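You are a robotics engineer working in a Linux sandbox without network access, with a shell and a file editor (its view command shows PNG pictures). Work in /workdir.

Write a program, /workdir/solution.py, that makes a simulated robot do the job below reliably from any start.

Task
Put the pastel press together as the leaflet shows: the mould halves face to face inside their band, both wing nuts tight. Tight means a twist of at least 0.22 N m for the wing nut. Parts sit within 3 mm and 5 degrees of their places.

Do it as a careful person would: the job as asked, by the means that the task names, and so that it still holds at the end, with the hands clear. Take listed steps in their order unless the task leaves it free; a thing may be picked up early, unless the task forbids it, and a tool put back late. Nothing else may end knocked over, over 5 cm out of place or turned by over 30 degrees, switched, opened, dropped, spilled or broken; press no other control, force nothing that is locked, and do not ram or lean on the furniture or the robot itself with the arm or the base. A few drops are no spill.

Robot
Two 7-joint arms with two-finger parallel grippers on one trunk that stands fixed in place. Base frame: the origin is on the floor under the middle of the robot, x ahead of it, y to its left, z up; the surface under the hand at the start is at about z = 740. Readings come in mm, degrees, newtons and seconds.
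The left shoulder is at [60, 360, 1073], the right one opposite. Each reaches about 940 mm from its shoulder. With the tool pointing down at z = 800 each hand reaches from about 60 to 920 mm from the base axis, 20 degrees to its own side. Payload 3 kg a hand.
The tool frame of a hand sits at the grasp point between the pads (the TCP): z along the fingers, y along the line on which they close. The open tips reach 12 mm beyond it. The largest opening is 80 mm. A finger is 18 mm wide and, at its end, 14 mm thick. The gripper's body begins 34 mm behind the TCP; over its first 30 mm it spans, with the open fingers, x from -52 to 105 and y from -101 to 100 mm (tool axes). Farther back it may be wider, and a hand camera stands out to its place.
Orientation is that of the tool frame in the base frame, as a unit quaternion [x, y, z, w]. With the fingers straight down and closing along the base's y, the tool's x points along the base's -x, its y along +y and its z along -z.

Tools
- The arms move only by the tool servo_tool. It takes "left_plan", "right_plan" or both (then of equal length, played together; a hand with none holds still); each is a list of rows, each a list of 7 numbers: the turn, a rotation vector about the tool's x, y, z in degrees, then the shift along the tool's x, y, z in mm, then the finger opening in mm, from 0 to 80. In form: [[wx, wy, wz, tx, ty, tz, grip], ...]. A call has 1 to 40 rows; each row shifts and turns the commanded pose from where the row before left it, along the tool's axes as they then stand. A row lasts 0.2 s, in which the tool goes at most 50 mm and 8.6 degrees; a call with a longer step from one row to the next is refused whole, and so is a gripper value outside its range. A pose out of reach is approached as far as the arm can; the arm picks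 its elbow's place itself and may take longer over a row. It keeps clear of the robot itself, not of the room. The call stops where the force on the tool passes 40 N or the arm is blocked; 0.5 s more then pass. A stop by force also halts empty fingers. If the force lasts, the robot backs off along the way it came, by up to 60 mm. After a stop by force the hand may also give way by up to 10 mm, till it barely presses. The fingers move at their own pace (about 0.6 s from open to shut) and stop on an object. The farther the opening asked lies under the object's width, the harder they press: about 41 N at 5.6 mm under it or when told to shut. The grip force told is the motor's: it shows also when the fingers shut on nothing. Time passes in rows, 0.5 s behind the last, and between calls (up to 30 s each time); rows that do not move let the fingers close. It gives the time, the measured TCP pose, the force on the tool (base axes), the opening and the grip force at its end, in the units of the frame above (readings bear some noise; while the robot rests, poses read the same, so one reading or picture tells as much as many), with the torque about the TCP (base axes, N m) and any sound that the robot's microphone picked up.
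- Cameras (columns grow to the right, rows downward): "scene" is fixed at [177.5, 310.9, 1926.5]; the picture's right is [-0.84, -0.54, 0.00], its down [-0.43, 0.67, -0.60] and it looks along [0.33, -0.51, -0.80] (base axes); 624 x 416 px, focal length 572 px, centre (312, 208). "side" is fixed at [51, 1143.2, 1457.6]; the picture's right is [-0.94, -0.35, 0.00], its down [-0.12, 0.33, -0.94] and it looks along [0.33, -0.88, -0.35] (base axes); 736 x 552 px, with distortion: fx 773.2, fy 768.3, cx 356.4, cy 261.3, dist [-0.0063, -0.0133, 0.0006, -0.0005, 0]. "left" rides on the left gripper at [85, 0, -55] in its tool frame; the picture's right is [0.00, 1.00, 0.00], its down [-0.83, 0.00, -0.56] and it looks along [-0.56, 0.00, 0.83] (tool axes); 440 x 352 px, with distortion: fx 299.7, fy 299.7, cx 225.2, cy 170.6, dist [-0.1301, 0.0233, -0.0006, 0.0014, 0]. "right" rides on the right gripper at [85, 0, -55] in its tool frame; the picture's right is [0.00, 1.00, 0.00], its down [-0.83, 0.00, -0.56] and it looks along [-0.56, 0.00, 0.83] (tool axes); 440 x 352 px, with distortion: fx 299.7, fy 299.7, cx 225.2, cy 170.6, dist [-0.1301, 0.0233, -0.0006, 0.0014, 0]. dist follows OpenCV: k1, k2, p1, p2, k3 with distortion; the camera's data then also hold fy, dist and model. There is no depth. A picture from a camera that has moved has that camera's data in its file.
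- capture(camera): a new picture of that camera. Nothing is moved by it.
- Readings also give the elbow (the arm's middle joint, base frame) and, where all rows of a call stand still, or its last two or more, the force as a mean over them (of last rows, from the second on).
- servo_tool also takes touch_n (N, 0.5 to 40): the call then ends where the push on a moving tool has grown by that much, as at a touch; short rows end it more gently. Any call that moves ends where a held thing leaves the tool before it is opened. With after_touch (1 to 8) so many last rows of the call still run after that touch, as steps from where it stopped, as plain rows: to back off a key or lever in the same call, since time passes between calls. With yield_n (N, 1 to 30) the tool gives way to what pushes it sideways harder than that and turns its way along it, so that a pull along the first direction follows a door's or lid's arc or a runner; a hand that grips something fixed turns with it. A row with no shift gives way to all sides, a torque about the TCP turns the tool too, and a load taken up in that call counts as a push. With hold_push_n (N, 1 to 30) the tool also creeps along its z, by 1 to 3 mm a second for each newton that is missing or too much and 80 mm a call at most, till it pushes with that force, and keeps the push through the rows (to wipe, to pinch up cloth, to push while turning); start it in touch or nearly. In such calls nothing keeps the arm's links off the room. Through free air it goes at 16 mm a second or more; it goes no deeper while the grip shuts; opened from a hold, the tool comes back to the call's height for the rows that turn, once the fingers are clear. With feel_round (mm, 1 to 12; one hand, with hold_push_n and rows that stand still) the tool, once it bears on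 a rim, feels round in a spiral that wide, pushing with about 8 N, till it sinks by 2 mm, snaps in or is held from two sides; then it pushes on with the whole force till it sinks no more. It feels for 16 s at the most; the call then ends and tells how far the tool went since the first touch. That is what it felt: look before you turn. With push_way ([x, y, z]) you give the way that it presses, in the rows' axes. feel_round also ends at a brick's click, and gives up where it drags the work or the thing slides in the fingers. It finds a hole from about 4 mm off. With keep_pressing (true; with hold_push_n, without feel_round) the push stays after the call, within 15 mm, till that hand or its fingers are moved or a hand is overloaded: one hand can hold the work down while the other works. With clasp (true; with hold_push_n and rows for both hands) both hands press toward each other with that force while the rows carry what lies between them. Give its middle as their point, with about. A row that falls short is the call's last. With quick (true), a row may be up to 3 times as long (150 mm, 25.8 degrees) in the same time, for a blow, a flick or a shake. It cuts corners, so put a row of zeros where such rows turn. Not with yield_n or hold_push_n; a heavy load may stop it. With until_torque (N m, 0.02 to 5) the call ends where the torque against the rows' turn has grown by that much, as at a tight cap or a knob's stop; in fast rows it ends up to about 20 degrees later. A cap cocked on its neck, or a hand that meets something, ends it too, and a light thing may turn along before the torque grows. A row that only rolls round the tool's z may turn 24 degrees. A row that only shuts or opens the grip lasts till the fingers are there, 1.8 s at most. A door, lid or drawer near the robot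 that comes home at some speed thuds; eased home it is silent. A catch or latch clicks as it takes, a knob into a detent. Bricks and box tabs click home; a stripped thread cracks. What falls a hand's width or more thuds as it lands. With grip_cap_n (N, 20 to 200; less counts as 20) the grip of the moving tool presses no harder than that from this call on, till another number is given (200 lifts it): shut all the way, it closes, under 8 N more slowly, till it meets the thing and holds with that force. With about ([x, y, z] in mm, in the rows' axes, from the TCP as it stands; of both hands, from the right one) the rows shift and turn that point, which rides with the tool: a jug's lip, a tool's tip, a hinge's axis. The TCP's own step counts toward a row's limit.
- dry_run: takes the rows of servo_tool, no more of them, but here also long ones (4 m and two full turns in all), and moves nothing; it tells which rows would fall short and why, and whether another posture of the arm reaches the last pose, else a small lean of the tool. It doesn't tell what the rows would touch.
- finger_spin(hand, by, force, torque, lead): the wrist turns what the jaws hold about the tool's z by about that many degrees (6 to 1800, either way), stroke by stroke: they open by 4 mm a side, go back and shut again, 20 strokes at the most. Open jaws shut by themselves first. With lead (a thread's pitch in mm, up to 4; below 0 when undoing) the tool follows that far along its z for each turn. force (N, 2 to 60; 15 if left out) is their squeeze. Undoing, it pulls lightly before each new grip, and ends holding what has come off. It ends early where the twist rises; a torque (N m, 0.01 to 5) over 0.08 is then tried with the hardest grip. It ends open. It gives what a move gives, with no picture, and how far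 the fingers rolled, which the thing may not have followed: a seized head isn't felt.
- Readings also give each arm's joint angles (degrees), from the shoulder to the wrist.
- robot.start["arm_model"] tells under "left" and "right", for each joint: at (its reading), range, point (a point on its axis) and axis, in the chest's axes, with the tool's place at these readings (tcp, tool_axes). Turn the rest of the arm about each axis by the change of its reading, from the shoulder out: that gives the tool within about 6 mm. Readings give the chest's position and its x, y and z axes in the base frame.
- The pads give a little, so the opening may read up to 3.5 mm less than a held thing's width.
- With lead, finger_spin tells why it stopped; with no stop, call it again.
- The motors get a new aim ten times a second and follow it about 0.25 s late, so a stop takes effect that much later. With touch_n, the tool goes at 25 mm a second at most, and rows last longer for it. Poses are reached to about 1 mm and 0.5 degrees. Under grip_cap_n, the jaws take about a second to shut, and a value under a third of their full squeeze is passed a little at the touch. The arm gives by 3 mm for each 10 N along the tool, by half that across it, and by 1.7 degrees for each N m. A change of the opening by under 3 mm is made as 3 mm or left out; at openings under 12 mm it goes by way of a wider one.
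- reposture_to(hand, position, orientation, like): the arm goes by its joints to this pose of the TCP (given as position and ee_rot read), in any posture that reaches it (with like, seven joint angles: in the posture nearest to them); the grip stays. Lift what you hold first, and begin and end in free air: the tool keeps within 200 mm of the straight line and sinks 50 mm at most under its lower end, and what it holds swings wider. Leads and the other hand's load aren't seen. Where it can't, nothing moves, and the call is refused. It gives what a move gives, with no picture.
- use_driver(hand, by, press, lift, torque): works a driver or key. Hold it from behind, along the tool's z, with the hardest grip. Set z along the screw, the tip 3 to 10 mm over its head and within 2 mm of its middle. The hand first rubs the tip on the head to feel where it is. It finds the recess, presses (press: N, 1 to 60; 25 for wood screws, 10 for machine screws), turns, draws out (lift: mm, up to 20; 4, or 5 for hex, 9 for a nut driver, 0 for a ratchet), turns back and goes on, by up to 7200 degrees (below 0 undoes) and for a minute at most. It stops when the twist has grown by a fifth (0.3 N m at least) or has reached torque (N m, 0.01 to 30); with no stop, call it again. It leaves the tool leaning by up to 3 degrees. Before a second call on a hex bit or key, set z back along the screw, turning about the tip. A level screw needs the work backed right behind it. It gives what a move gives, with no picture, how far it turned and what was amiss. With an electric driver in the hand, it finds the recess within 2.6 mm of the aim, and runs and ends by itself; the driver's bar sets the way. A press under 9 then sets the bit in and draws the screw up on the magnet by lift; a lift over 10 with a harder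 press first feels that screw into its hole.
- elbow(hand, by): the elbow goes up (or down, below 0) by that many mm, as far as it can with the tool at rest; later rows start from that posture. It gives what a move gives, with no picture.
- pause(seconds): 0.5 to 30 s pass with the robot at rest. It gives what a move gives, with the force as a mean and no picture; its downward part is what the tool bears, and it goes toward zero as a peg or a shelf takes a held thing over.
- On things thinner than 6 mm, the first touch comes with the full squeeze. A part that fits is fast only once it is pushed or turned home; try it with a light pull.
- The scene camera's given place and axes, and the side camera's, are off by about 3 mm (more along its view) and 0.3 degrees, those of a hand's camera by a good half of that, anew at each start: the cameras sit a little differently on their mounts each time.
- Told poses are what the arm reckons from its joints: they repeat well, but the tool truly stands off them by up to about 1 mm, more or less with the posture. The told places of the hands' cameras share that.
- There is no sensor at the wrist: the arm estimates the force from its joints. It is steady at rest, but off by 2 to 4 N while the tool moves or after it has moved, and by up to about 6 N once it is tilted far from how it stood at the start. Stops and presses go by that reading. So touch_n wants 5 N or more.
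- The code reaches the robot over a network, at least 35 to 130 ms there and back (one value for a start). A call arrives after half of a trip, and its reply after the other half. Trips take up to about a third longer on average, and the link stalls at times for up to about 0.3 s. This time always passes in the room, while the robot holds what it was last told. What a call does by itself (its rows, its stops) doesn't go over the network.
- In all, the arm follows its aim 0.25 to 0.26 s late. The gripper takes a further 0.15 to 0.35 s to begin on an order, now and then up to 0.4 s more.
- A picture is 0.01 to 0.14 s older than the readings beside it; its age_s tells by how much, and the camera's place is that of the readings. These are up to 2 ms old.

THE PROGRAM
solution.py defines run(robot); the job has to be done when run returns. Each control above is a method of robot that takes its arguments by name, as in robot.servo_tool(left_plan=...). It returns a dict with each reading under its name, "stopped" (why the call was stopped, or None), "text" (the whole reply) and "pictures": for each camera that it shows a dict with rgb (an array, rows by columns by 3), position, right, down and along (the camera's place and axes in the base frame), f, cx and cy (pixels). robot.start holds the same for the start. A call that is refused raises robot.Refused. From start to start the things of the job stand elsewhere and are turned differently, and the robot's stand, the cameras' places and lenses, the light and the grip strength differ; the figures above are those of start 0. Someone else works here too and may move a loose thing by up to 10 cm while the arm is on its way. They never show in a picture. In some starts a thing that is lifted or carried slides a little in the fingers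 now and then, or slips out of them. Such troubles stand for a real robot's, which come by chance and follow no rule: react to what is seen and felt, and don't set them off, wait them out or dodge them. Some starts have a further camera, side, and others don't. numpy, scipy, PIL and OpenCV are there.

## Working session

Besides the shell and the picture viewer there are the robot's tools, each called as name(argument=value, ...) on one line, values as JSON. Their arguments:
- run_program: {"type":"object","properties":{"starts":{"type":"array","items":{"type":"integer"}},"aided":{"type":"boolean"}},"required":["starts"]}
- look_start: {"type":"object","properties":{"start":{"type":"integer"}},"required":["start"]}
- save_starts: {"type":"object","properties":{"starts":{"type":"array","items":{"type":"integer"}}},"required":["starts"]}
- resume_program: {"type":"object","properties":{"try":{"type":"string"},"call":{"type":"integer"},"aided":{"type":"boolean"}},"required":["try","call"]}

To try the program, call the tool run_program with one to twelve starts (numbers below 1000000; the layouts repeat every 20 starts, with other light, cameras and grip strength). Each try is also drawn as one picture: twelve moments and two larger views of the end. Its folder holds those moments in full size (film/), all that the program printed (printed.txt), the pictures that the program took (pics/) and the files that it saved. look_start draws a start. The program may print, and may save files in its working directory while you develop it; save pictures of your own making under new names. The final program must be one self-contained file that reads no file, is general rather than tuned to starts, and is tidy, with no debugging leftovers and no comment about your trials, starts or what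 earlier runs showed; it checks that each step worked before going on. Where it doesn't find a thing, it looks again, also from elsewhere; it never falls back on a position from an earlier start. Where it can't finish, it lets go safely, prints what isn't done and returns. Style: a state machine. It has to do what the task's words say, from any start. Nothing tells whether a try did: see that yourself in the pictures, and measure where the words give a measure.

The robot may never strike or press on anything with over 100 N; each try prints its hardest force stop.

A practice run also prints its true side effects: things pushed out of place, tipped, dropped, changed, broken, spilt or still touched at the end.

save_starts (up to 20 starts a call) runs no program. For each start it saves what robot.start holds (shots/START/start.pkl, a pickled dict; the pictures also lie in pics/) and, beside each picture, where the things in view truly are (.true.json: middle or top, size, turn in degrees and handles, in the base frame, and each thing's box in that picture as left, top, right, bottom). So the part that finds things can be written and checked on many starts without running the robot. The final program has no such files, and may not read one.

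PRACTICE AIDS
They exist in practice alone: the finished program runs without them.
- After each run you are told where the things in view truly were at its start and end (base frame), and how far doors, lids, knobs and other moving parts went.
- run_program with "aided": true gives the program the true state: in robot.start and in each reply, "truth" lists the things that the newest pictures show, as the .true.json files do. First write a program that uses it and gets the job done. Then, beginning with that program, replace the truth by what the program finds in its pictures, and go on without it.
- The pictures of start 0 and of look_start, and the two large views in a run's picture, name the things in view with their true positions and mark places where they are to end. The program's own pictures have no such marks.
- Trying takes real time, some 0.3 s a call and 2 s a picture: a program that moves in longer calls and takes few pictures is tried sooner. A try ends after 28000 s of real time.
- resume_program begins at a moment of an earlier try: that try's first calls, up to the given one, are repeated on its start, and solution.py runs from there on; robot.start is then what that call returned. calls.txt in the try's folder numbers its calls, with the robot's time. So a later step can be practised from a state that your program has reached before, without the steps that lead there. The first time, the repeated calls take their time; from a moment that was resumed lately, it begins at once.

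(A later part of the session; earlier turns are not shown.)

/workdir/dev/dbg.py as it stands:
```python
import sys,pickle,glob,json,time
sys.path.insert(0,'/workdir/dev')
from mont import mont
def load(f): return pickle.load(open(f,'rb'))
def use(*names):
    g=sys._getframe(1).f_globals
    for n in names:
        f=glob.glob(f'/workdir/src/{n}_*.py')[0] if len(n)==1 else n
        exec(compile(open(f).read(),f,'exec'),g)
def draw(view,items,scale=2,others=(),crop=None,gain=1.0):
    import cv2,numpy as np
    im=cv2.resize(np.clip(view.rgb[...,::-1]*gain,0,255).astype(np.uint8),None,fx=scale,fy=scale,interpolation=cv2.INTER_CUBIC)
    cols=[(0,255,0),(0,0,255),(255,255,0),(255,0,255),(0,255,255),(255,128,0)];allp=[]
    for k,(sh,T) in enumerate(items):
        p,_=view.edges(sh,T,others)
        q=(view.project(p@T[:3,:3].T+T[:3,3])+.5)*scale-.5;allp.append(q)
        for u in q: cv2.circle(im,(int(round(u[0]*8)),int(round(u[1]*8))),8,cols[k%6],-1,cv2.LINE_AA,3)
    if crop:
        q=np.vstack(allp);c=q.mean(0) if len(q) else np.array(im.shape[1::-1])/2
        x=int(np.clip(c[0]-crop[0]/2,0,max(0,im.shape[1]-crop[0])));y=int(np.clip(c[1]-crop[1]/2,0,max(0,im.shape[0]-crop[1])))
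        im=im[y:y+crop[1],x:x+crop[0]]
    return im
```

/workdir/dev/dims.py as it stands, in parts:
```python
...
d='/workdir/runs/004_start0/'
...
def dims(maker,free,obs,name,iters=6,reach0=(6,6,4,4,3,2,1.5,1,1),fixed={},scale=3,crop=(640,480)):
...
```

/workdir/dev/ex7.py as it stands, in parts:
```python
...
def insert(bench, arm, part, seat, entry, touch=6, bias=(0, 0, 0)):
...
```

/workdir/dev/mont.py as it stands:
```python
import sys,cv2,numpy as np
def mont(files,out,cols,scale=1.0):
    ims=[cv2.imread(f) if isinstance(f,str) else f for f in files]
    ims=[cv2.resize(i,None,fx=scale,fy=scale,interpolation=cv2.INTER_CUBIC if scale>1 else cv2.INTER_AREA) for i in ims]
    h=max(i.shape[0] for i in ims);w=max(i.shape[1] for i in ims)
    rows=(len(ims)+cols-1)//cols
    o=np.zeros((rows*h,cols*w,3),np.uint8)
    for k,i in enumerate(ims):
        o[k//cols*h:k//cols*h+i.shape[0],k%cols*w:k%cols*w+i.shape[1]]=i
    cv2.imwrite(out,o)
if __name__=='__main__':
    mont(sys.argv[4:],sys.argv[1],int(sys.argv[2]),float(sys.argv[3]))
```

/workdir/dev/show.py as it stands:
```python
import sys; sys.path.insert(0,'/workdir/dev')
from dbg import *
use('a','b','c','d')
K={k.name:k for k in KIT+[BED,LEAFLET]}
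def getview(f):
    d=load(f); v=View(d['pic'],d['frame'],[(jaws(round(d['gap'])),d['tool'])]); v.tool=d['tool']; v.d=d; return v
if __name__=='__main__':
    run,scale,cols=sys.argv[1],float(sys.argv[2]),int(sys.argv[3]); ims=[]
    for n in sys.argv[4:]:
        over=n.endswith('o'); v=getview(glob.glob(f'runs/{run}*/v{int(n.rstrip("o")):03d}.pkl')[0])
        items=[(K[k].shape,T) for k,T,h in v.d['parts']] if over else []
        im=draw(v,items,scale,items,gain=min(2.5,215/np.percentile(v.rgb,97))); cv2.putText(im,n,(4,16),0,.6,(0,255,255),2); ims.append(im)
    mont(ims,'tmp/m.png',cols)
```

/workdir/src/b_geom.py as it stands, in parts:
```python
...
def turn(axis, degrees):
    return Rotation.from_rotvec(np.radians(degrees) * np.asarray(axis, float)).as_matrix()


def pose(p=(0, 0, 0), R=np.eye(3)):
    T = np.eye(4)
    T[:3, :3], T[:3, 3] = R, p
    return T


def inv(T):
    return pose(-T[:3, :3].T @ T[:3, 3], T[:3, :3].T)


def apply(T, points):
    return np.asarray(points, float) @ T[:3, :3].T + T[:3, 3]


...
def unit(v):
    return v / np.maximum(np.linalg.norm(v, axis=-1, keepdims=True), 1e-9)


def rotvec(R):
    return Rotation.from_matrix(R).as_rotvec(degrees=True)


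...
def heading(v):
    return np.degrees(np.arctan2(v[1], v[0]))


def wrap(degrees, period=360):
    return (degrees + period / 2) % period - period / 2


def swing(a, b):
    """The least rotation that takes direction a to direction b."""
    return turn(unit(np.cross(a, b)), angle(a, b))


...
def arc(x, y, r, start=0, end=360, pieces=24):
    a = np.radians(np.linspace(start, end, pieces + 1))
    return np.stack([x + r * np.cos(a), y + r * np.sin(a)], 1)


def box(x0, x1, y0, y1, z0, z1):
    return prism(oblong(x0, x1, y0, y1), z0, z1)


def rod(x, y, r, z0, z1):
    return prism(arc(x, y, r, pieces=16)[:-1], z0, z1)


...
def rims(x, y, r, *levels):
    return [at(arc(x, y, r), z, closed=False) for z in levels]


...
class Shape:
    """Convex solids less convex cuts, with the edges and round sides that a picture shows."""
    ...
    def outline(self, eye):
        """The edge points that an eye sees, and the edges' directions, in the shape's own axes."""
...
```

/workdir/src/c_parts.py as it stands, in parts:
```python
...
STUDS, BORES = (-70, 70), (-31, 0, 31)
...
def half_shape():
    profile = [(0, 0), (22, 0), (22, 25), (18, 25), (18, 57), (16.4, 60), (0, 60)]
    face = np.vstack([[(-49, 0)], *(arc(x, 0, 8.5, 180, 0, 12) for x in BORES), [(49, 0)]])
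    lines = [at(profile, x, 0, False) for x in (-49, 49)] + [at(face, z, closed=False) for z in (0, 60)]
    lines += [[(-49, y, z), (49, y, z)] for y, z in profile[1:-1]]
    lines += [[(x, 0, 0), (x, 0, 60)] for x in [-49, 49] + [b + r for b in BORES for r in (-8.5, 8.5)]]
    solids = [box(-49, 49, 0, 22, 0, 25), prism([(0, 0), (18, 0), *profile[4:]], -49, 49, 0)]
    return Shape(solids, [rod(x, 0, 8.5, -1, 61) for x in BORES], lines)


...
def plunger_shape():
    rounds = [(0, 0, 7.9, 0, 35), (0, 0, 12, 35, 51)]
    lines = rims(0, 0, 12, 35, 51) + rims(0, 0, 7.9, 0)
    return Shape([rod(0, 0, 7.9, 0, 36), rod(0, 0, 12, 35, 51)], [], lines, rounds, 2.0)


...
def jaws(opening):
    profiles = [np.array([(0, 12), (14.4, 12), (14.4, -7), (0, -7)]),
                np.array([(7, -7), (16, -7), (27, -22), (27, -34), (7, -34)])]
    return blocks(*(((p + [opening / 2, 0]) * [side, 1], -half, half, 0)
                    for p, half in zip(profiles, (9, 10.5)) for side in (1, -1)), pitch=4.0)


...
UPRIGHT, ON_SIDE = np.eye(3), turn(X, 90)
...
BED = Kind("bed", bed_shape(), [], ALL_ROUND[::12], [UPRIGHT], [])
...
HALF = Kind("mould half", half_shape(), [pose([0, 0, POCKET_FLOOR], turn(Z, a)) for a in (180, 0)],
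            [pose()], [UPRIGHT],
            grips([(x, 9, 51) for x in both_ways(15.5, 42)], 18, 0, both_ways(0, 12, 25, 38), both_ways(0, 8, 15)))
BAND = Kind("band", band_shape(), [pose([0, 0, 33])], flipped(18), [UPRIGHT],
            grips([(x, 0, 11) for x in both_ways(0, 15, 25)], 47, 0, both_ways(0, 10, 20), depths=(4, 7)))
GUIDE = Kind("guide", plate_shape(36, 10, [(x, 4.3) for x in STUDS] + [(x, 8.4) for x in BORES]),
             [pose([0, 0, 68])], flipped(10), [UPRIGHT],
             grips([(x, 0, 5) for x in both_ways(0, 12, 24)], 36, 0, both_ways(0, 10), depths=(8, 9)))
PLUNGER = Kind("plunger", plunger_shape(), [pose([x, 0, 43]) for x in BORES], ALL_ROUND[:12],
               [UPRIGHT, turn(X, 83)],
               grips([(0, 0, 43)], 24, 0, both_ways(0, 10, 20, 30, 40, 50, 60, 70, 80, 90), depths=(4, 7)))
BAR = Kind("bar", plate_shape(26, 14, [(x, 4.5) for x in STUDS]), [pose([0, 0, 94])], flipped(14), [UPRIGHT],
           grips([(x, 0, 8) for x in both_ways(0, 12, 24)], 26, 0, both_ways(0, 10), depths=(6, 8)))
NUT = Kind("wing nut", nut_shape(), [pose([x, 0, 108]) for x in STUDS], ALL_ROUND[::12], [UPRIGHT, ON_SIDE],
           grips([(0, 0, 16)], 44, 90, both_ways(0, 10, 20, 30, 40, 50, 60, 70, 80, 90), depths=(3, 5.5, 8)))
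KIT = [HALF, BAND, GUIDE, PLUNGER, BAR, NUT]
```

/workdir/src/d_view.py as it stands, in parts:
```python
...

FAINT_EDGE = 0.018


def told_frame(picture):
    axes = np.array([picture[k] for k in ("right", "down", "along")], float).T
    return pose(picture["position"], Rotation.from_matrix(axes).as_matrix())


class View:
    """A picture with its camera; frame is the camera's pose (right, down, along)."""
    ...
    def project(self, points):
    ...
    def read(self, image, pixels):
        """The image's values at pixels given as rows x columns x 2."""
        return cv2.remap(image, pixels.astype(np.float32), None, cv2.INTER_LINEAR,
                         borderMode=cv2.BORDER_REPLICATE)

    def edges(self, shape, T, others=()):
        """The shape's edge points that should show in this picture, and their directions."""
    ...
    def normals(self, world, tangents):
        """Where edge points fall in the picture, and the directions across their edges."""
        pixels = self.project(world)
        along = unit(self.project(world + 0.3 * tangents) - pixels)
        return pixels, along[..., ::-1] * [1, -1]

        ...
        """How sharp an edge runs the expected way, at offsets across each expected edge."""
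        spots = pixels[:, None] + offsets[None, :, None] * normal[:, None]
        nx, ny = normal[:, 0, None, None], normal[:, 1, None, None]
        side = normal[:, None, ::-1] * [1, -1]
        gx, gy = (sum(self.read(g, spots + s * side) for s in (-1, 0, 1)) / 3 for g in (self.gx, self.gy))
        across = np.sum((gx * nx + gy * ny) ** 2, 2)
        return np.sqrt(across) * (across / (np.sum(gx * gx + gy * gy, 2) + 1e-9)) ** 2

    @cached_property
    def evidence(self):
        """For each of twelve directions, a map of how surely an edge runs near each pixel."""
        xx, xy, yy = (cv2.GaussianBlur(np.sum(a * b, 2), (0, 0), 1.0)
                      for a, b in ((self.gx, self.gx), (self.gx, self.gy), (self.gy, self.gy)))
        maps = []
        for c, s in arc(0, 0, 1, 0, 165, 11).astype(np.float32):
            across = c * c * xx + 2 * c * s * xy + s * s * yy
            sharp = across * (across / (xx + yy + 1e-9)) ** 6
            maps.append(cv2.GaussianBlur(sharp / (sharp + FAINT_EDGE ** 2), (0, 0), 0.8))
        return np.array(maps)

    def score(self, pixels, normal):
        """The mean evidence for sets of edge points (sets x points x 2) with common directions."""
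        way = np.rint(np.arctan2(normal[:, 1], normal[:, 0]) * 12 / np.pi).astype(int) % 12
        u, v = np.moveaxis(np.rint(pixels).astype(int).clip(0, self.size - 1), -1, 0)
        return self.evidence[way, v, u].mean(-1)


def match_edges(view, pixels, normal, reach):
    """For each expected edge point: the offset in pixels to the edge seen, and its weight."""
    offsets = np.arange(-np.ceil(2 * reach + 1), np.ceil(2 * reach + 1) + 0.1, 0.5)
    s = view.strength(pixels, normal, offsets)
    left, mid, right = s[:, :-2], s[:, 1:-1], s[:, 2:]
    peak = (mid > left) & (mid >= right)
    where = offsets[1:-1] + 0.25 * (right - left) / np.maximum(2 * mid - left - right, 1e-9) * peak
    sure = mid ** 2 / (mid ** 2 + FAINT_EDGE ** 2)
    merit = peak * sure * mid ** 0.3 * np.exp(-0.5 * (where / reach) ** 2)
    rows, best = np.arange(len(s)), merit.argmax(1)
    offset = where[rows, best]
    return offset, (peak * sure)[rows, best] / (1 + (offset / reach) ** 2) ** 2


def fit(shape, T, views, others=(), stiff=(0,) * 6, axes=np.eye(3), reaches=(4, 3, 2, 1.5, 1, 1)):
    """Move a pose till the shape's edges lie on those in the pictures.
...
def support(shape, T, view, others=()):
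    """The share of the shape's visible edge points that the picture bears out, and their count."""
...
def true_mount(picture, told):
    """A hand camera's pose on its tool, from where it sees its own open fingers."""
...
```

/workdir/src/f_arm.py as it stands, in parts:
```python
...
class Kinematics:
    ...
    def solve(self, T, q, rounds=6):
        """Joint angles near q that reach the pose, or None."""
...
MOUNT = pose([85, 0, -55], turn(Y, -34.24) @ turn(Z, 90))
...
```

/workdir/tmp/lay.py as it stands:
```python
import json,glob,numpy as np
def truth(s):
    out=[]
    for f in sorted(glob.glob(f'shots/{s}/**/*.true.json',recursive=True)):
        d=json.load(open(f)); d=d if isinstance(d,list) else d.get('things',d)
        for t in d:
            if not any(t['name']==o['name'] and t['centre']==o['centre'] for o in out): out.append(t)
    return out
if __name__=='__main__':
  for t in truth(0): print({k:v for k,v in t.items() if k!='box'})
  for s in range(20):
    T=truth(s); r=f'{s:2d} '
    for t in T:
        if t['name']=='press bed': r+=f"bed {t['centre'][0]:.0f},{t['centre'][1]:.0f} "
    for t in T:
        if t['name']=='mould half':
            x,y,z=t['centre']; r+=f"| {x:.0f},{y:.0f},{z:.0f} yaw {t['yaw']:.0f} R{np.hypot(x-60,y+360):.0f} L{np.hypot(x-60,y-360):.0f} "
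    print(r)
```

View /workdir/tmp/m.png

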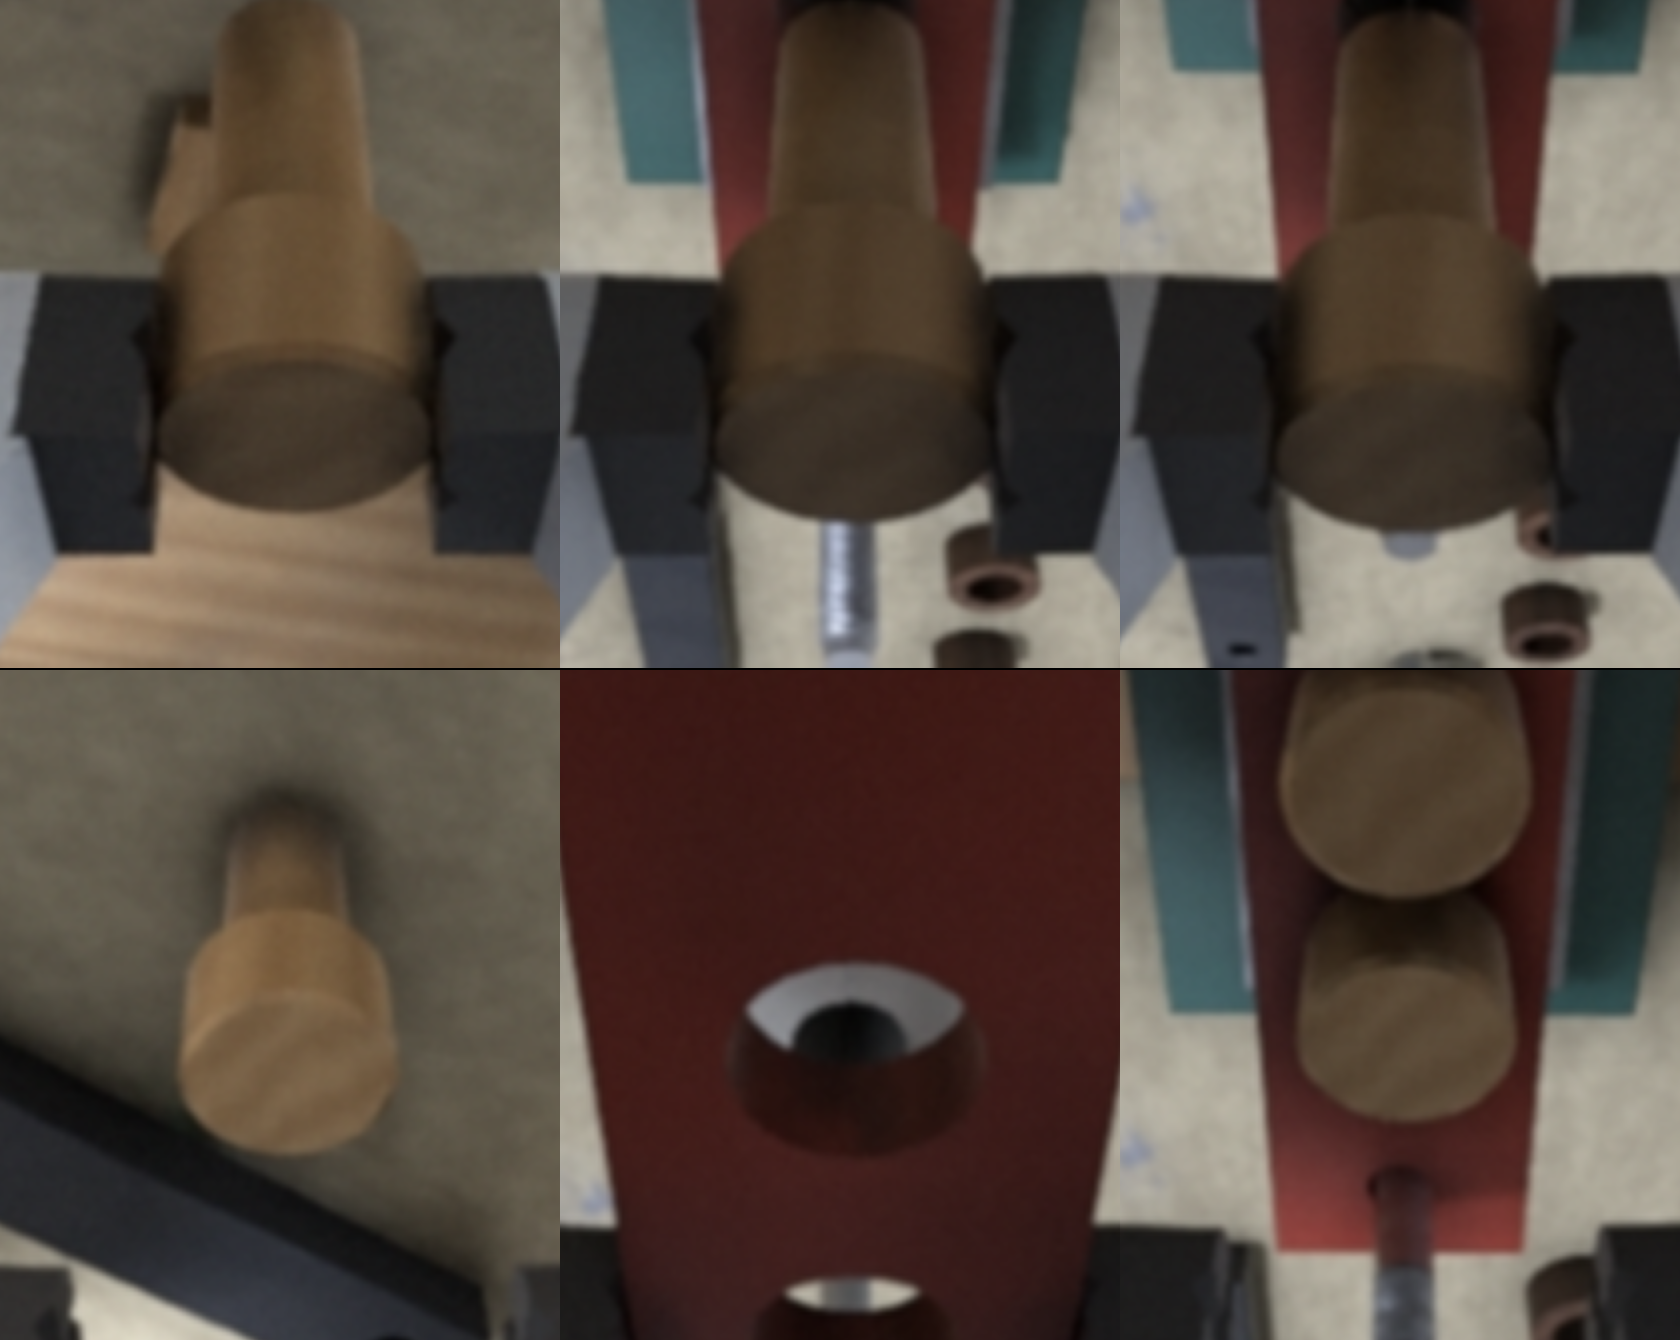

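```bash
cd /workdir; cat > tmp/pl.py <<'EOF'
import sys; sys.path.insert(0,'dev')
from show import *
np.set_printoptions(precision=2,suppress=True,linewidth=200)
def mk(rt=11,zc=50,rf=6.9,zf=2,r=7.9,h=35,R=12):
    rounds=[(0,0,r,zf,h),(0,0,R,h,zc)]
    lines=rims(0,0,R,h)+rims(0,0,rt,51)+rims(0,0,rf,0)
    return Shape([rod(0,0,rf,0,h+1),rod(0,0,r,zf,h+1),rod(0,0,R,h,zc),rod(0,0,rt,h,51)],[],lines,rounds,2.0)
obs=[]
for n,z in ((11,751),(16,751),(21,751),(12,None),(13,None),(17,None),(18,None),(22,None),(23,None)):
    v=getview(f'runs/011_start0/v{n:03d}.pkl'); P=[(T,h) for k,T,h in v.d['parts'] if k=='plunger']
    T=min([T for T,h in P],key=lambda T:np.linalg.norm(T[:3,3]-v.tool[:3,3]))
    if z is None: T=pose(apply(v.tool,[0,0,47]),swing(Z,-v.tool[:3,2]))
    obs.append((v,T,z))
for par in [dict(rt=12,zc=51,rf=7.9,zf=0),{},dict(rt=11.3),dict(rt=10.7),dict(rf=7.4),dict(rf=6.4),dict(rf=7.9,zf=0),dict(r=7.7),dict(r=8.1),dict(h=34.5),dict(h=35.5)]:
    sh=mk(**par); S=[];D=[]
    for v,T,z in obs:
        F=fit(sh,T,[v],stiff=[0,0,0,50,50,50]); F=fit(sh,F,[v],stiff=[0,0,0,50,50,50]); S.append(support(sh,F,v)[0]); D.append(F[2,3]-T[2,3])
    print(par,np.round(np.mean(S),3),np.array(D))
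EOF
python3 tmp/pl.py
```

```text
{'rt': 12, 'zc': 51, 'rf': 7.9, 'zf': 0} 0.594 [ 0.45  0.56  0.57 -1.19 -1.66 -1.16 -0.66 -1.2   0.29]
{} 0.736 [ 2.24  2.5   2.24 -3.   -1.36 -1.98 -2.3  -1.88 -1.9 ]
{'rt': 11.3} 0.671 [ 2.1   1.86  1.74 -1.05 -2.17 -2.24 -2.6  -2.26 -1.59]
{'rt': 10.7} 0.717 [ 2.54  3.2   2.94  1.47 -2.91 -1.52 -1.73 -1.43 -1.36]
{'rf': 7.4} 0.687 [ 2.01  2.5   2.32 -0.61 -1.24 -2.08 -2.51 -2.   -2.18]
{'rf': 6.4} 0.714 [ 2.07  2.49  2.3   0.02 -1.25 -1.85 -2.13 -1.77 -1.74]
{'rf': 7.9, 'zf': 0} 0.663 [ 1.99  2.48  2.34  0.   -1.21 -2.08 -2.54 -2.   -2.26]
{'r': 7.7} 0.643 [ 2.45  2.63  2.38  0.34  0.75 -1.95 -2.33 -1.87 -1.99]
{'r': 8.1} 0.796 [ 1.77  2.2   1.92 -3.3  -3.62 -2.17 -2.38 -2.05 -2.01]
{'h': 34.5} 0.688 [ 1.97  2.05  1.84 -1.66 -1.01 -2.21 -2.45 -2.13 -2.01]
{'h': 35.5} 0.697 [ 2.53  3.02  2.7  -0.5  -1.16 -1.72 -1.97 -1.6  -1.61]
```

```bash
cd /workdir; grep -E "touch_n': 8" runs/011*/log.txt | cut -c1-100 | tail -4; cat > tmp/pl.py <<'EOF'
import sys; sys.path.insert(0,'dev')
from show import *
np.set_printoptions(precision=2,suppress=True,linewidth=200)
def mk(rt=11,rf=6.9,r=8.1,h=35,R=12,H=51,zf=2):
    rounds=[(0,0,r,3,33),(0,0,R,36,49)]
    lines=rims(0,0,R,h)+rims(0,0,rt,H)+rims(0,0,rf,0)
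    return Shape([rod(0,0,rf,0,h+1),rod(0,0,r,zf,h+1),rod(0,0,R,h,H-1),rod(0,0,rt,h,H)],[],lines,rounds,2.0)
obs=[]
for n,z in ((11,751),(16,751),(21,751),(15,794),(20,794),(25,794),(12,None),(13,None),(17,None),(18,None),(22,None),(23,None)):
    v=getview(f'runs/011_start0/v{n:03d}.pkl'); P=[(T,h) for k,T,h in v.d['parts'] if k=='plunger']
    T=min([T for T,h in P],key=lambda T:np.linalg.norm(T[:3,3]-v.tool[:3,3]))
    T=pose(apply(v.tool,[0,0,47.3]),swing(Z,-v.tool[:3,2])) if z is None else pose([*T[:2,3],z+.4])
    obs.append([v,T,z,[(K[k].shape,T) for k,T,h in v.d['parts'] if k=='guide']])
par=dict(rt=11,rf=6.9,r=8.1,h=35,R=12,H=51); free=list(par)
for it in range(8):
    sh=mk(**par); n=len(free); Hs=np.zeros((n+3*len(obs),)*2); g=np.zeros(len(Hs))
    for i,o in enumerate(obs):
        v,T,z,oth=o; T=o[1]=fit(sh,T,[v],oth,stiff=[0,0,1e4 if z else 20,1e4,1e4,1e4],reaches=(3,2,1.5,1))
        eye=apply(inv(T),v.eye);p,t=v.edges(sh,T,oth);w=apply(T,p);px,nr=v.normals(w,t@T[:3,:3].T);off,wt=match_edges(v,px,nr,2 if it<3 else 1)
        J=np.zeros((len(p),len(Hs))); sl=np.stack([np.sum((v.project(w+.1*a)-px)*nr,1)*10 for a in (X,Y,Z)],1)
        J[:,n+3*i:n+3*i+3]=sl*[1,1,0]
        for j,k in enumerate(free):
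            p2,_=mk(**{**par,k:par[k]+.01}).outline(eye); D=np.linalg.norm(p[:,None]-p2[None],axis=2);m=D.argmin(1);dp=(p2[m]-p)*(D.min(1)<.05)[:,None]/.01
            J[:,j]=np.sum(sl*(dp@T[:3,:3].T),1)
        Hs+=J.T@(J*wt[:,None]);g+=J.T@(wt*off)
    s=np.linalg.solve(Hs+np.eye(len(Hs))*.5,g)
    for j,k in enumerate(free):par[k]+=s[j]
    print({k:round(float(x),2) for k,x in par.items()})
for v,T,z,oth in obs:
    F=fit(sh,T,[v],oth,stiff=[0,0,0,50,50,50]); F2=fit(sh,T,[v],oth); print(z,np.round(support(sh,T,v,oth),2),(inv(v.tool)@T)[:3,3],(F-T)[:3,3],(F2-T)[:3,3],rotvec(F2[:3,:3]@T[:3,:3].T))
EOF
python3 tmp/pl.py
```

```text
  [44] r n5 {'touch_n': 8} -> [ 643.3 -352.3  801.9] yaw -164.71 lean [-0.13  0.1 ] err [0.22 0.14 1
  [64] r n5 {'touch_n': 8} -> [ 618.4 -660.6  800.8] yaw 61.18 lean [0.1  0.06] err [ 0.73 -0.23  0.
  [83] r n5 {'touch_n': 8} -> [ 614.7 -559.8  800.7] yaw 36.47 lean [-0.11 -0.04] err [-0.43 -0.18  
  [102] r n5 {'touch_n': 8} -> [ 683.2 -554.1  764.5] yaw -89.84 lean [ 0.24 -0.24] err [ 0.55 -0.64
{'rt': 11.19, 'rf': 7.67, 'r': 8.14, 'h': 34.08, 'R': 12.24, 'H': 50.03}
{'rt': 11.24, 'rf': 8.15, 'r': 8.16, 'h': 33.5, 'R': 12.3, 'H': 49.44}
{'rt': 11.24, 'rf': 8.26, 'r': 8.19, 'h': 33.35, 'R': 12.31, 'H': 49.3}
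{'rt': 11.22, 'rf': 8.28, 'r': 8.2, 'h': 33.37, 'R': 12.33, 'H': 49.32}
{'rt': 11.19, 'rf': 8.28, 'r': 8.21, 'h': 33.39, 'R': 12.33, 'H': 49.35}
{'rt': 11.17, 'rf': 8.28, 'r': 8.21, 'h': 33.42, 'R': 12.33, 'H': 49.38}
{'rt': 11.15, 'rf': 8.28, 'r': 8.21, 'h': 33.44, 'R': 12.32, 'H': 49.42}
{'rt': 11.13, 'rf': 8.29, 'r': 8.21, 'h': 33.47, 'R': 12.32, 'H': 49.45}
751 [ 0.69 99.  ] [-1.32 -1.16 95.41] [0.42 0.13 0.6 ] [0.61 0.16 0.35] [ 0.06 -0.51  6.3 ]
751 [ 0.72 99.  ] [-2.01  0.13 94.47] [-0.33 -0.75  1.06] [-0.03 -0.15  1.18] [  0.91  -0.4  -14.99]
751 [ 0.7 98. ] [-2.09 -0.35 94.11] [-0.43 -0.37  0.77] [ 0.07 -0.    0.93] [ 0.62 -0.83 -4.96]
794 [ 0.69 47.  ] [ 2.34 -0.42 95.83] [-0.02  1.46  1.66] [-0.06  1.72  1.78] [ 0.16  0.05 -5.32]
794 [ 0.65 47.  ] [-2.96  0.08 94.22] [-0.03  1.18  1.54] [-0.25  0.47  1.48] [-0.86  0.31  0.93]
794 [ 0.63 47.  ] [-4.05 -0.39 94.  ] [0.02 1.27 1.58] [0.23 0.48 1.48] [ -0.84  -0.42 -14.2 ]
None [ 0.72 89.  ] [-0.4  -0.21 49.07] [-0.38 -0.09 -0.33] [-0.33  0.05 -0.42] [ 0.44 -0.24  7.77]
None [ 0.69 88.  ] [-0.18 -0.19 48.87] [-0.01 -0.9  -0.75] [-0.12 -0.57 -0.78] [ 0.56  0.2  -7.55]
None [ 0.85 89.  ] [-0.41 -0.04 48.14] [ 0.01  0.07 -0.06] [-0.06  0.1  -0.15] [-0.01  0.26  8.09]
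None [ 0.78 88.  ] [-0.47  0.02 48.26] [ 0.01 -0.07 -0.09] [ 0.08  0.02 -0.23] [ 0.49 -0.25  0.8 ]
None [ 0.88 89.  ] [-1.83 -0.11 48.09] [ 0.   -0.02 -0.02] [-0.08 -0.12 -0.05] [-0.27  0.18  2.13]
None [ 0.78 88.  ] [-1.61 -0.07 47.97] [-0.01 -0.02 -0.05] [-0.02  0.11 -0.12] [ 0.4   0.11 -2.77]
```

```bash
cd /workdir; sed -i 's/\[0,0,47.3\]/[0,0,{12:50.5,13:50.5,17:49.4,18:49.4,22:49.3,23:49.3}[n]]/; s/1e4 if z else 20/1e4/' tmp/pl.py; python3 tmp/pl.py | tail -14
```

```text
{'rt': 11.17, 'rf': 8.25, 'r': 8.25, 'h': 33.91, 'R': 12.25, 'H': 50.2}
{'rt': 11.17, 'rf': 8.25, 'r': 8.25, 'h': 33.91, 'R': 12.25, 'H': 50.2}
751 [ 0.71 98.  ] [-0.84 -1.15 95.41] [-0.25 -0.1  -0.39] [-0.13 -0.11 -0.4 ] [-0.08 -0.16  4.89]
751 [ 0.75 99.  ] [-1.44  0.12 94.47] [-0.04 -0.1   0.14] [0.28 0.53 0.31] [  1.    -0.43 -14.27]
751 [ 0.72 98.  ] [-1.54 -0.38 94.11] [ 0.06  0.04 -0.08] [0.8  0.58 0.14] [  0.91  -1.11 -10.97]
794 [ 0.72 47.  ] [ 3.01 -0.43 95.8 ] [-0.02  1.16  1.28] [-0.16  1.52  1.32] [ 0.37  0.22 -9.27]
794 [ 0.69 47.  ] [-2.35  0.08 94.23] [-0.06  0.87  1.08] [-0.21  0.8   1.16] [-0.18  0.2  -1.67]
794 [ 0.68 47.  ] [-3.39 -0.38 94.02] [0.01 0.73 0.94] [0.2  0.24 0.98] [-0.64 -0.28 -2.65]
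None [ 0.74 91.  ] [-1.37 -0.15 50.5 ] [-0.06  0.04 -0.04] [-0.09  0.16 -0.07] [0.38 0.01 4.96]
None [ 0.78 92.  ] [-1.39 -0.16 50.54] [-0.03 -0.3  -0.24] [-0.15 -0.05 -0.23] [ 0.31  0.24 -3.53]
None [ 0.85 92.  ] [-1.16 -0.04 49.4 ] [-0.03  0.01  0.02] [-0.07  0.06  0.08] [0.22 0.09 0.27]
None [ 0.8 91. ] [-1.08  0.   49.37] [ 0.03 -0.18 -0.17] [ 0.11 -0.15 -0.24] [ 0.21 -0.28  0.91]
None [ 0.89 91.  ] [-2.55 -0.09 49.3 ] [-0.02 -0.04  0.02] [-0.02 -0.08  0.02] [-0.11 -0.02  0.74]
None [ 0.79 91.  ] [-2.41 -0.07 49.25] [-0.01  0.08  0.06] [-0.01  0.13  0.06] [ 0.09 -0.02  2.08]
```

```bash
cd /workdir; cat dev/models.py | cut -c1-260; cat > tmp/dm.py <<'EOF'
import sys; sys.path.insert(0,'dev')
from show import getview
from dims import *
def ob(run,n,name,k=0):
    v=getview(glob.glob(f'runs/{run}*/v{n:03d}.pkl')[0]); return v,[T for kk,T,h in v.d['parts'] if kk==name][k]
r=(3,2,1.5,1,1)
dims(guide_shape,['W','H','s','rs','p','r'],[ob('011',n,'guide') for n in (6,7,8,9)],'guide',reach0=r)
dims(bar_shape,['W','H','s','rs'],[ob('012',n,'bar') for n in (3,4,5,6)],'bar',reach0=r)
dims(band_shape,['W','l','w','H'],[ob('011',n,'band') for n in (1,2,3,4)],'band',reach0=r)
dims(half_shape,['t','T','ledge','cy','cz','r','pitch','H'],[ob('010',n,'mould half') for n in (3,4,5,6)],'half',reach0=r)
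dims(bed_shape,['W','H','l','w','s','r','top'],[ob('010',n,'bed') for n in (1,2)],'bed',reach0=r)
EOF
python3 tmp/dm.py
```

```text
def half_shape(L=49,t=18.5,T=22,ledge=24,H=60,cy=3,cz=3,r=8.5,pitch=31):
    profile=[(0,0),(T,0),(T,ledge),(t,ledge),(t,H-cz),(t-cy,H),(0,H)]
    bores=(-pitch,0,pitch)
    face=np.vstack([[(-L,0)]]+[arc(x,0,r,180,0,12) for x in bores]+[[(L,0)]])
    lines=[at(profile,x,0,False) for x in (-L,L)]+[[(-L,y,z),(L,y,z)] for y,z in profile[1:-1]]
    lines+=[at(face,z,closed=False) for z in (0,H)]
    lines+=[[(x,0,0),(x,0,H)] for x in [-L,L]+[b+s*r for b in bores for s in (-1,1)]]
    return Shape([box(-L,L,0,T,0,ledge),prism([(0,0),(t,0),(t,H-cz),(t-cy,H),(0,H)],-L,L,0)],[rod(x,0,r,-1,H+1) for x in bores],lines)
def band_shape(L=54.5,W=23.5,l=50.5,w=19.5,H=18):
    return Shape([box(-L,L,-W,W,0,H)],[box(-l,l,-w,w,-1,H+1)],cage(oblong(-L,L,-W,W),0,H)+cage(oblong(-l,l,-w,w),0,H))
def guide_shape(L=84,W=18,H=10,s=70,rs=4.5,p=31,r=8.5):
    holes=[(-s,rs),(s,rs),(-p,r),(0,r),(p,r)]
    return Shape([box(-L,L,-W,W,0,H)],[rod(x,0,q,-1,H+1) for x,q in holes],cage(oblong(-L,L,-W,W),0,H)+[c for x,q in holes for c in rims(x,0,q,0,H)])
def bar_shape(L=84,W=13,H=14,s=70,rs=4.5):
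    holes=[(-s,rs),(s,rs)]
    return Shape([box(-L,L,-W,W,0,H)],[rod(x,0,q,-1,H+1) for x,q in holes],cage(oblong(-L,L,-W,W),0,H)+[c for x,q in holes for c in rims(x,0,q,0,H)])
def plunger_shape(R=12,r=8,h=35,H=51):
    return Shape([rod(0,0,r,0,h+1),rod(0,0,R,h,H)],[],rims(0,0,R,h,H)+rims(0,0,r,0),[(0,0,r,0,h),(0,0,R,h,H)],2.0)
def nut_shape(R=9,r=4,h=12,t=1.8,x0=8.7,z0=2.5,x1=13,z1=3.3,x2=20.8,z2=11.3,x3=22,z3=19,x4=17.7,z4=23.3,x5=11.8,z5=21.3,x6=7.3):
    wing=np.array([(x0,z0),(x1,z1),(x2,z2),(x3,z3),(x4,z4),(x5,z5),(x6,h)])
    wings=[wing,wing*[-1,1]]
    return Shape([rod(0,0,R,0,h)]+[prism(w,-t,t,1) for w in wings],[rod(0,0,r,-1,h+1)],rims(0,0,R,0,h)+rims(0,0,r,0,h)+[at(w,y,1,False) for w in wings for y in (-t,t)],[(0,0,R,0,h)],1.5)
def bed_shape(L=90,W=45,H=14,l=50,w=23,d=6,s=70,r=4,top=122):
    return Shape([box(-L,L,-W,W,0,H),rod(-s,0,r,H,top),rod(s,0,r,H,top)],[box(-l,l,-w,w,H-d,H+1)],cage(oblong(-L,L,-W,W),0,H)[1:]+[at(oblong(-l,l,-w,w),z) for z in (H,H-d)]+rims(-s,0,r,top)+rims(s,0,r,top),[(-s,0,r,H,top),(s,0,r,H,top)])
guide {'W': 17.84, 'H': 9.54, 's': 69.46, 'rs': 4.58, 'p': 30.87, 'r': 8.57}
    [ 588.05 -298.39  761.15] [ 0.41 -0.24  0.27] 0.91 222
    [ 587.73 -298.68  795.23] [-0.21 -0.28 -0.24] 0.92 170
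    [ 733.11 -298.72  882.62] [-0.12 -0.17 -0.04] 0.91 170
    [ 732.23 -296.87  877.16] [-0.08 -0.14  0.02] 0.90 170
bar {'W': 12.88, 'H': 13.88, 's': 70.35, 'rs': 4.64}
    [ 633.17 -484.83  750.96] [-0.35 -0.26 -0.19] 0.89 144
    [ 632.9  -484.81  784.84] [ 0.16  0.16 -0.21] 0.83 100
    [ 732.42 -298.27  881.57] [ 0.84 -1.35 -0.16] 0.78 102
    [ 733.23 -297.4   876.21] [ 0.32 -1.27 -0.05] 0.79 101
band {'W': 23.01, 'l': 50.82, 'w': 19.1, 'H': 18.79}
    [562.26 -44.22 753.32] [-0.63  0.53  0.65] 0.65 310
    [561.75 -45.16 787.09] [ 0.01  0.05 -0.02] 0.72 226
    [ 732.9  -300.51  829.43] [-0.09  0.1  -0.04] 0.68 226
    [ 732.04 -300.08  824.53] [-0.05  0.2   0.04] 0.66 226
half {'t': 18.11, 'T': 22.08, 'ledge': 25.86, 'cy': 1.86, 'cz': 2.7, 'r': 8.53, 'pitch': 31.15, 'H': 60.3}
    [754.01 -74.56 751.56] [ 0.1  -0.36  0.46] 0.71 226
    [753.14 -73.82 785.79] [-0.02 -0.26  0.17] 0.81 132
    [ 731.73 -299.17  772.26] [ 0.07 -0.08 -0.14] 0.82 137
    [ 732.56 -297.03  767.65] [ 0.6  -0.   -0.22] 0.74 130
bed {'W': 44.78, 'H': 14.69, 'l': 49.68, 'w': 22.92, 's': 72.19, 'r': 3.91, 'top': 121.48}
    [ 733.09 -299.62  751.86] [-0.17 -0.09  0.21] 0.67 476
    [ 733.04 -299.71  751.38] [-0.48 -0.07  0.23] 0.81 436
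```

```bash
cd /workdir; python3 - <<'EOF'
import re
p='src/c_parts.py'; s=open(p).read()
s=s.replace("profile = [(0, 0), (22, 0), (22, 25), (18, 25), (18, 57), (16.4, 60), (0, 60)]","profile = [(0, 0), (22, 0), (22, 26), (18, 26), (18, 57.3), (16.2, 60), (0, 60)]")
s=s.replace("box(-49, 49, 0, 22, 0, 25)","box(-49, 49, 0, 22, 0, 26)")
s=s.replace('''    rounds = [(0, 0, 7.9, 0, 35), (0, 0, 12, 35, 51)]
    lines = rims(0, 0, 12, 35, 51) + rims(0, 0, 7.9, 0)
    return Shape([rod(0, 0, 7.9, 0, 36), rod(0, 0, 12, 35, 51)], [], lines, rounds, 2.0)''','''    rounds = [(0, 0, 8.25, 0, 34), (0, 0, 12.25, 34, 49.2)]
    lines = rims(0, 0, 8.25, 0) + rims(0, 0, 12.25, 34) + rims(0, 0, 11.2, 50.2)
    return Shape([rod(*r) for r in rounds] + [rod(0, 0, 11.2, 30, 50.2), rod(0, 0, 8.25, 0, 40)], [], lines, rounds, 2.0)''')
s=s.replace("[(x, 4.3) for x in STUDS] + [(x, 8.4) for x in BORES]","[(x, 4.6) for x in STUDS] + [(x, 8.6) for x in BORES]").replace("[(x, 4.5) for x in STUDS]","[(x, 4.6) for x in STUDS]")
s=s.replace("pose([0, 0, 33])","pose([0, 0, 34])").replace("pose([x, 0, 43]) for x in BORES","pose([x, 0, 44]) for x in BORES")
s=s.replace("[UPRIGHT, ON_SIDE],","[UPRIGHT, ON_SIDE @ turn(Z, 17), ON_SIDE @ turn(Z, -17)],")
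open(p,'w').write(s)
p='src/d_view.py'; s=open(p).read()
old=s[s.index("    @cached_property\n    def evidence"):s.index("    def score(")]
new='''    @cached_property
    def tensor(self):
        return [cv2.GaussianBlur(np.sum(a * b, 2), (0, 0), 1.0)
                for a, b in ((self.gx, self.gx), (self.gx, self.gy), (self.gy, self.gy))]

    def edge_map(self, c, s):
        """How surely an edge runs near each pixel, across the direction (c, s)."""
        xx, xy, yy = self.tensor
        across = (c * c * xx + 2 * c * s * xy + s * s * yy).astype(np.float32)
        sharp = across * (across / (xx + yy + 1e-9)) ** 6
        return cv2.GaussianBlur(sharp / (sharp + FAINT_EDGE ** 2), (0, 0), 0.8)

    @cached_property
    def evidence(self):
        """Edge maps for twelve directions in the picture."""
        return np.array([self.edge_map(c, s) for c, s in TWELVE])

    @cached_property
    def level_evidence(self):
        """Edge maps for level edges of twelve headings, and a last map that is 0 on the fingers."""
        x, y = np.meshgrid(*((np.arange(n) - c) / f for n, c, f in zip(self.size, self.centre, self.focal)))
        free = np.ones(x.shape, np.float32)
        for shape, T in self.blockers:
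            for side in (1, -1):
                finger = apply(T, shape.cloud[shape.cloud[:, 1] * side > 0])
                cv2.fillConvexPoly(free, cv2.convexHull(self.project(finger).astype(np.int32)), 0)
        free = cv2.erode(free, np.ones((7, 7)))
        maps = []
        for dx, dy, dz in TWELVE @ self.frame[:2, :3]:
            normal = unit(np.dstack([dy - y * dz, x * dz - dx]))
            maps.append(cv2.dilate(self.edge_map(normal[..., 0], normal[..., 1]), np.ones((3, 3))) * free)
        return maps + [free]

'''
s=s.replace(old,new).replace("FAINT_EDGE = 0.018\n","FAINT_EDGE = 0.018\nTWELVE = arc(0, 0, 1, 0, 165, 11)\n")
open(p,'w').write(s)
EOF
cat > src/g_find.py <<'EOF'


# ---------------------------------------------------------------------------------- finding

class Overhead:
    """What several views show of level edges, gathered on a stack of planes above a patch of table."""
    CELL, RISE, PLANES, RIM = 3.0, 5.5, 16, 34

    def __init__(self, views, lo, hi, table):
        self.corner = np.array([*lo, table], float)
        self.count = np.ceil((np.asarray(hi) - lo) / self.CELL).astype(int)
        cells = np.moveaxis(np.mgrid[:self.count[0] + 2 * self.RIM, :self.count[1] + 2 * self.RIM, :1], 0, -1)
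        grid = (cells[:, :, 0] - [self.RIM, self.RIM, 0]) * self.CELL + self.corner
        self.maps = np.zeros((self.PLANES, 13, *grid.shape[:2]), np.float32)
        for view, k in itertools.product(views, range(self.PLANES)):
            pixels = view.project(grid + k * self.RISE * Z).astype(np.float32)
            for total, image in zip(self.maps[k], view.level_evidence):
                total += cv2.remap(image, pixels, None, cv2.INTER_LINEAR)
        self.maps = self.maps[:, :12] / (self.maps[:, 12:] + 0.3)

    def scores(self, points, tangents):
        """The mean evidence for a set of edge points, standing on each cell of the four lowest planes."""
        cells = np.rint(points / [self.CELL, self.CELL, self.RISE]).astype(int) + [self.RIM, self.RIM, 0]
        ways = np.rint(np.arctan2(tangents[:, 1], tangents[:, 0]) * 12 / np.pi).astype(int) % 12
        total = np.zeros((4, *self.count), np.float32)
        for (i, j, k), way in zip(cells, ways):
            total += self.maps[k:k + 4, way, i:i + self.count[0], j:j + self.count[1]]
        return total / len(cells)

    def candidates(self, kind, stance, most):
        """The likeliest poses of a part in one stance."""
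        shape = kind.shape
        rest = pose(-stance @ shape.middle * [1, 1, 0] - Z * (shape.cloud @ stance[2]).min(), stance)
        points, tangents = shape.outline(apply(inv(rest), 350 * Z))
        points, tangents = apply(rest, points), tangents @ stance.T
        usable = np.flatnonzero((np.abs(tangents[:, 2]) < 0.5) & (points[:, 2] < (self.PLANES - 4) * self.RISE))
        usable = usable[np.linspace(0, len(usable) - 1, 48).astype(int)]
        period = min([360] + [wrap(heading(T[:, 0]), 360) % 360 for T in kind.twins[1:] if T[2, 2] > 0 < stance[2, 2] - 0.9])
        best, yaws = np.zeros((2, 4, *self.count), np.float32)
        for yaw in np.arange(0, period, min(15, 260 / shape.radius)):
            R = turn(Z, yaw)
            score = self.scores(points[usable] @ R.T, tangents[usable] @ R.T)
            yaws[score > best] = yaw
            best = np.maximum(best, score)
        top, found = best.max(0), []
        for _ in range(most):
            i, j = np.unravel_index(top.argmax(), top.shape)
            k = best[:, i, j].argmax()
            place = self.corner + [i * self.CELL, j * self.CELL, k * self.RISE]
            found.append((top[i, j], pose(place, turn(Z, yaws[k, i, j])) @ rest))
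            cv2.circle(top, (int(j), int(i)), 5, 0, -1)
        return found
EOF
cat > dev/det.py <<'EOF'
import sys; sys.path.insert(0,'/workdir/dev'); sys.path.insert(0,'/workdir/tmp')
from dbg import *
use('a','b','c','d','e','f','g')
from lay import truth
np.set_printoptions(precision=2,suppress=True,linewidth=200)
NAMES = {'mould half': HALF, 'steel mould band': BAND, 'red plunger guide': GUIDE, 'beech plunger': PLUNGER, 'black press bar': BAR, 'wing nut': NUT, 'press bed': BED}
def oldviews(d):
    vs=[]; mounts={}
    for n in range(8):
        r=load(f'{d}/s{n}.pkl'); pic=r['pic']
        if r['side'] not in mounts: mounts[r['side']]=true_mount(pic,MOUNT)
        tool=told_frame(pic)@inv(MOUNT); m=mounts[r['side']]; m=MOUNT if m is None else m
        vs.append(View(pic,tool@m,[(jaws(80),tool)]))
    return vs
if __name__=='__main__':
  for d in sys.argv[1:]:
    d=glob.glob(f'runs/00[78]_start{d}')[0]; s=int(d.split('start')[1])%20; TR=[t for t in truth(s) if t['name'] in NAMES]
    vs=oldviews(d); t0=time.time(); O=Overhead(vs,(430,-780),(920,260),740); t1=time.time()
    print(d,round(t1-t0,1))
    for kind in [BED]+KIT:
        C=sorted([c for st in kind.stances for c in O.candidates(kind,st,8)],key=lambda c:-c[0])[:10]; r=''
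        for sc,T in C:
            m=apply(T,kind.shape.middle); hit=[t for t in TR if NAMES[t['name']] is kind and np.linalg.norm(m[:2]-t['centre'][:2])<12]
            r+=f" {sc:.2f}{'*' if hit else ''}"
        print('  ',kind.name,r)
    print(round(time.time()-t1,1))
EOF
python3 dev/det.py 100 111 14
```

```text
runs/008_start100 2.1
   bed  0.82* 0.63 0.63 0.62 0.61 0.57 0.56 0.55
   mould half  0.77* 0.68 0.67 0.67 0.66* 0.65 0.63 0.62
   band  0.84* 0.75 0.74 0.69 0.69 0.63 0.63 0.63
   guide  0.88* 0.67 0.63 0.61 0.59 0.57 0.54 0.54
   plunger  0.86* 0.83* 0.81* 0.69 0.68 0.67 0.67 0.67 0.67 0.66
   bar  0.85* 0.70 0.67 0.66 0.66 0.64 0.63 0.62
   wing nut  0.80* 0.79* 0.76* 0.68* 0.68 0.68 0.68 0.68 0.68 0.67
1.8
runs/008_start111 2.0
   bed  0.80* 0.63 0.61 0.61 0.58 0.57 0.57 0.57
   mould half  0.75* 0.68 0.67 0.67* 0.66 0.64 0.64 0.63
   band  0.76 0.75 0.69 0.69 0.67* 0.64 0.62 0.61
   guide  0.87* 0.67 0.61 0.60 0.58 0.58 0.53 0.53
   plunger  0.87* 0.85* 0.69 0.68 0.67 0.65 0.65 0.65 0.65 0.64
   bar  0.84* 0.71 0.67 0.65 0.65 0.64 0.63 0.62
   wing nut  0.78* 0.78* 0.75* 0.72* 0.69 0.67 0.67 0.67 0.66 0.66
1.8
runs/007_start14 2.0
   bed  0.81* 0.64 0.62 0.58 0.58 0.57 0.57 0.56
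   mould half  0.73* 0.68* 0.66 0.66 0.66 0.65 0.65 0.64
   band  0.82* 0.74 0.72 0.67 0.66 0.63 0.62 0.62
   guide  0.88* 0.67 0.62 0.59 0.58 0.55 0.55 0.54
   plunger  0.86* 0.83* 0.79* 0.74 0.70 0.69 0.69 0.68 0.68 0.68
   bar  0.76* 0.68 0.66 0.65 0.65 0.63 0.62 0.62
   wing nut  0.78* 0.75* 0.72* 0.68 0.68 0.68 0.67 0.67* 0.67* 0.67
1.8
```

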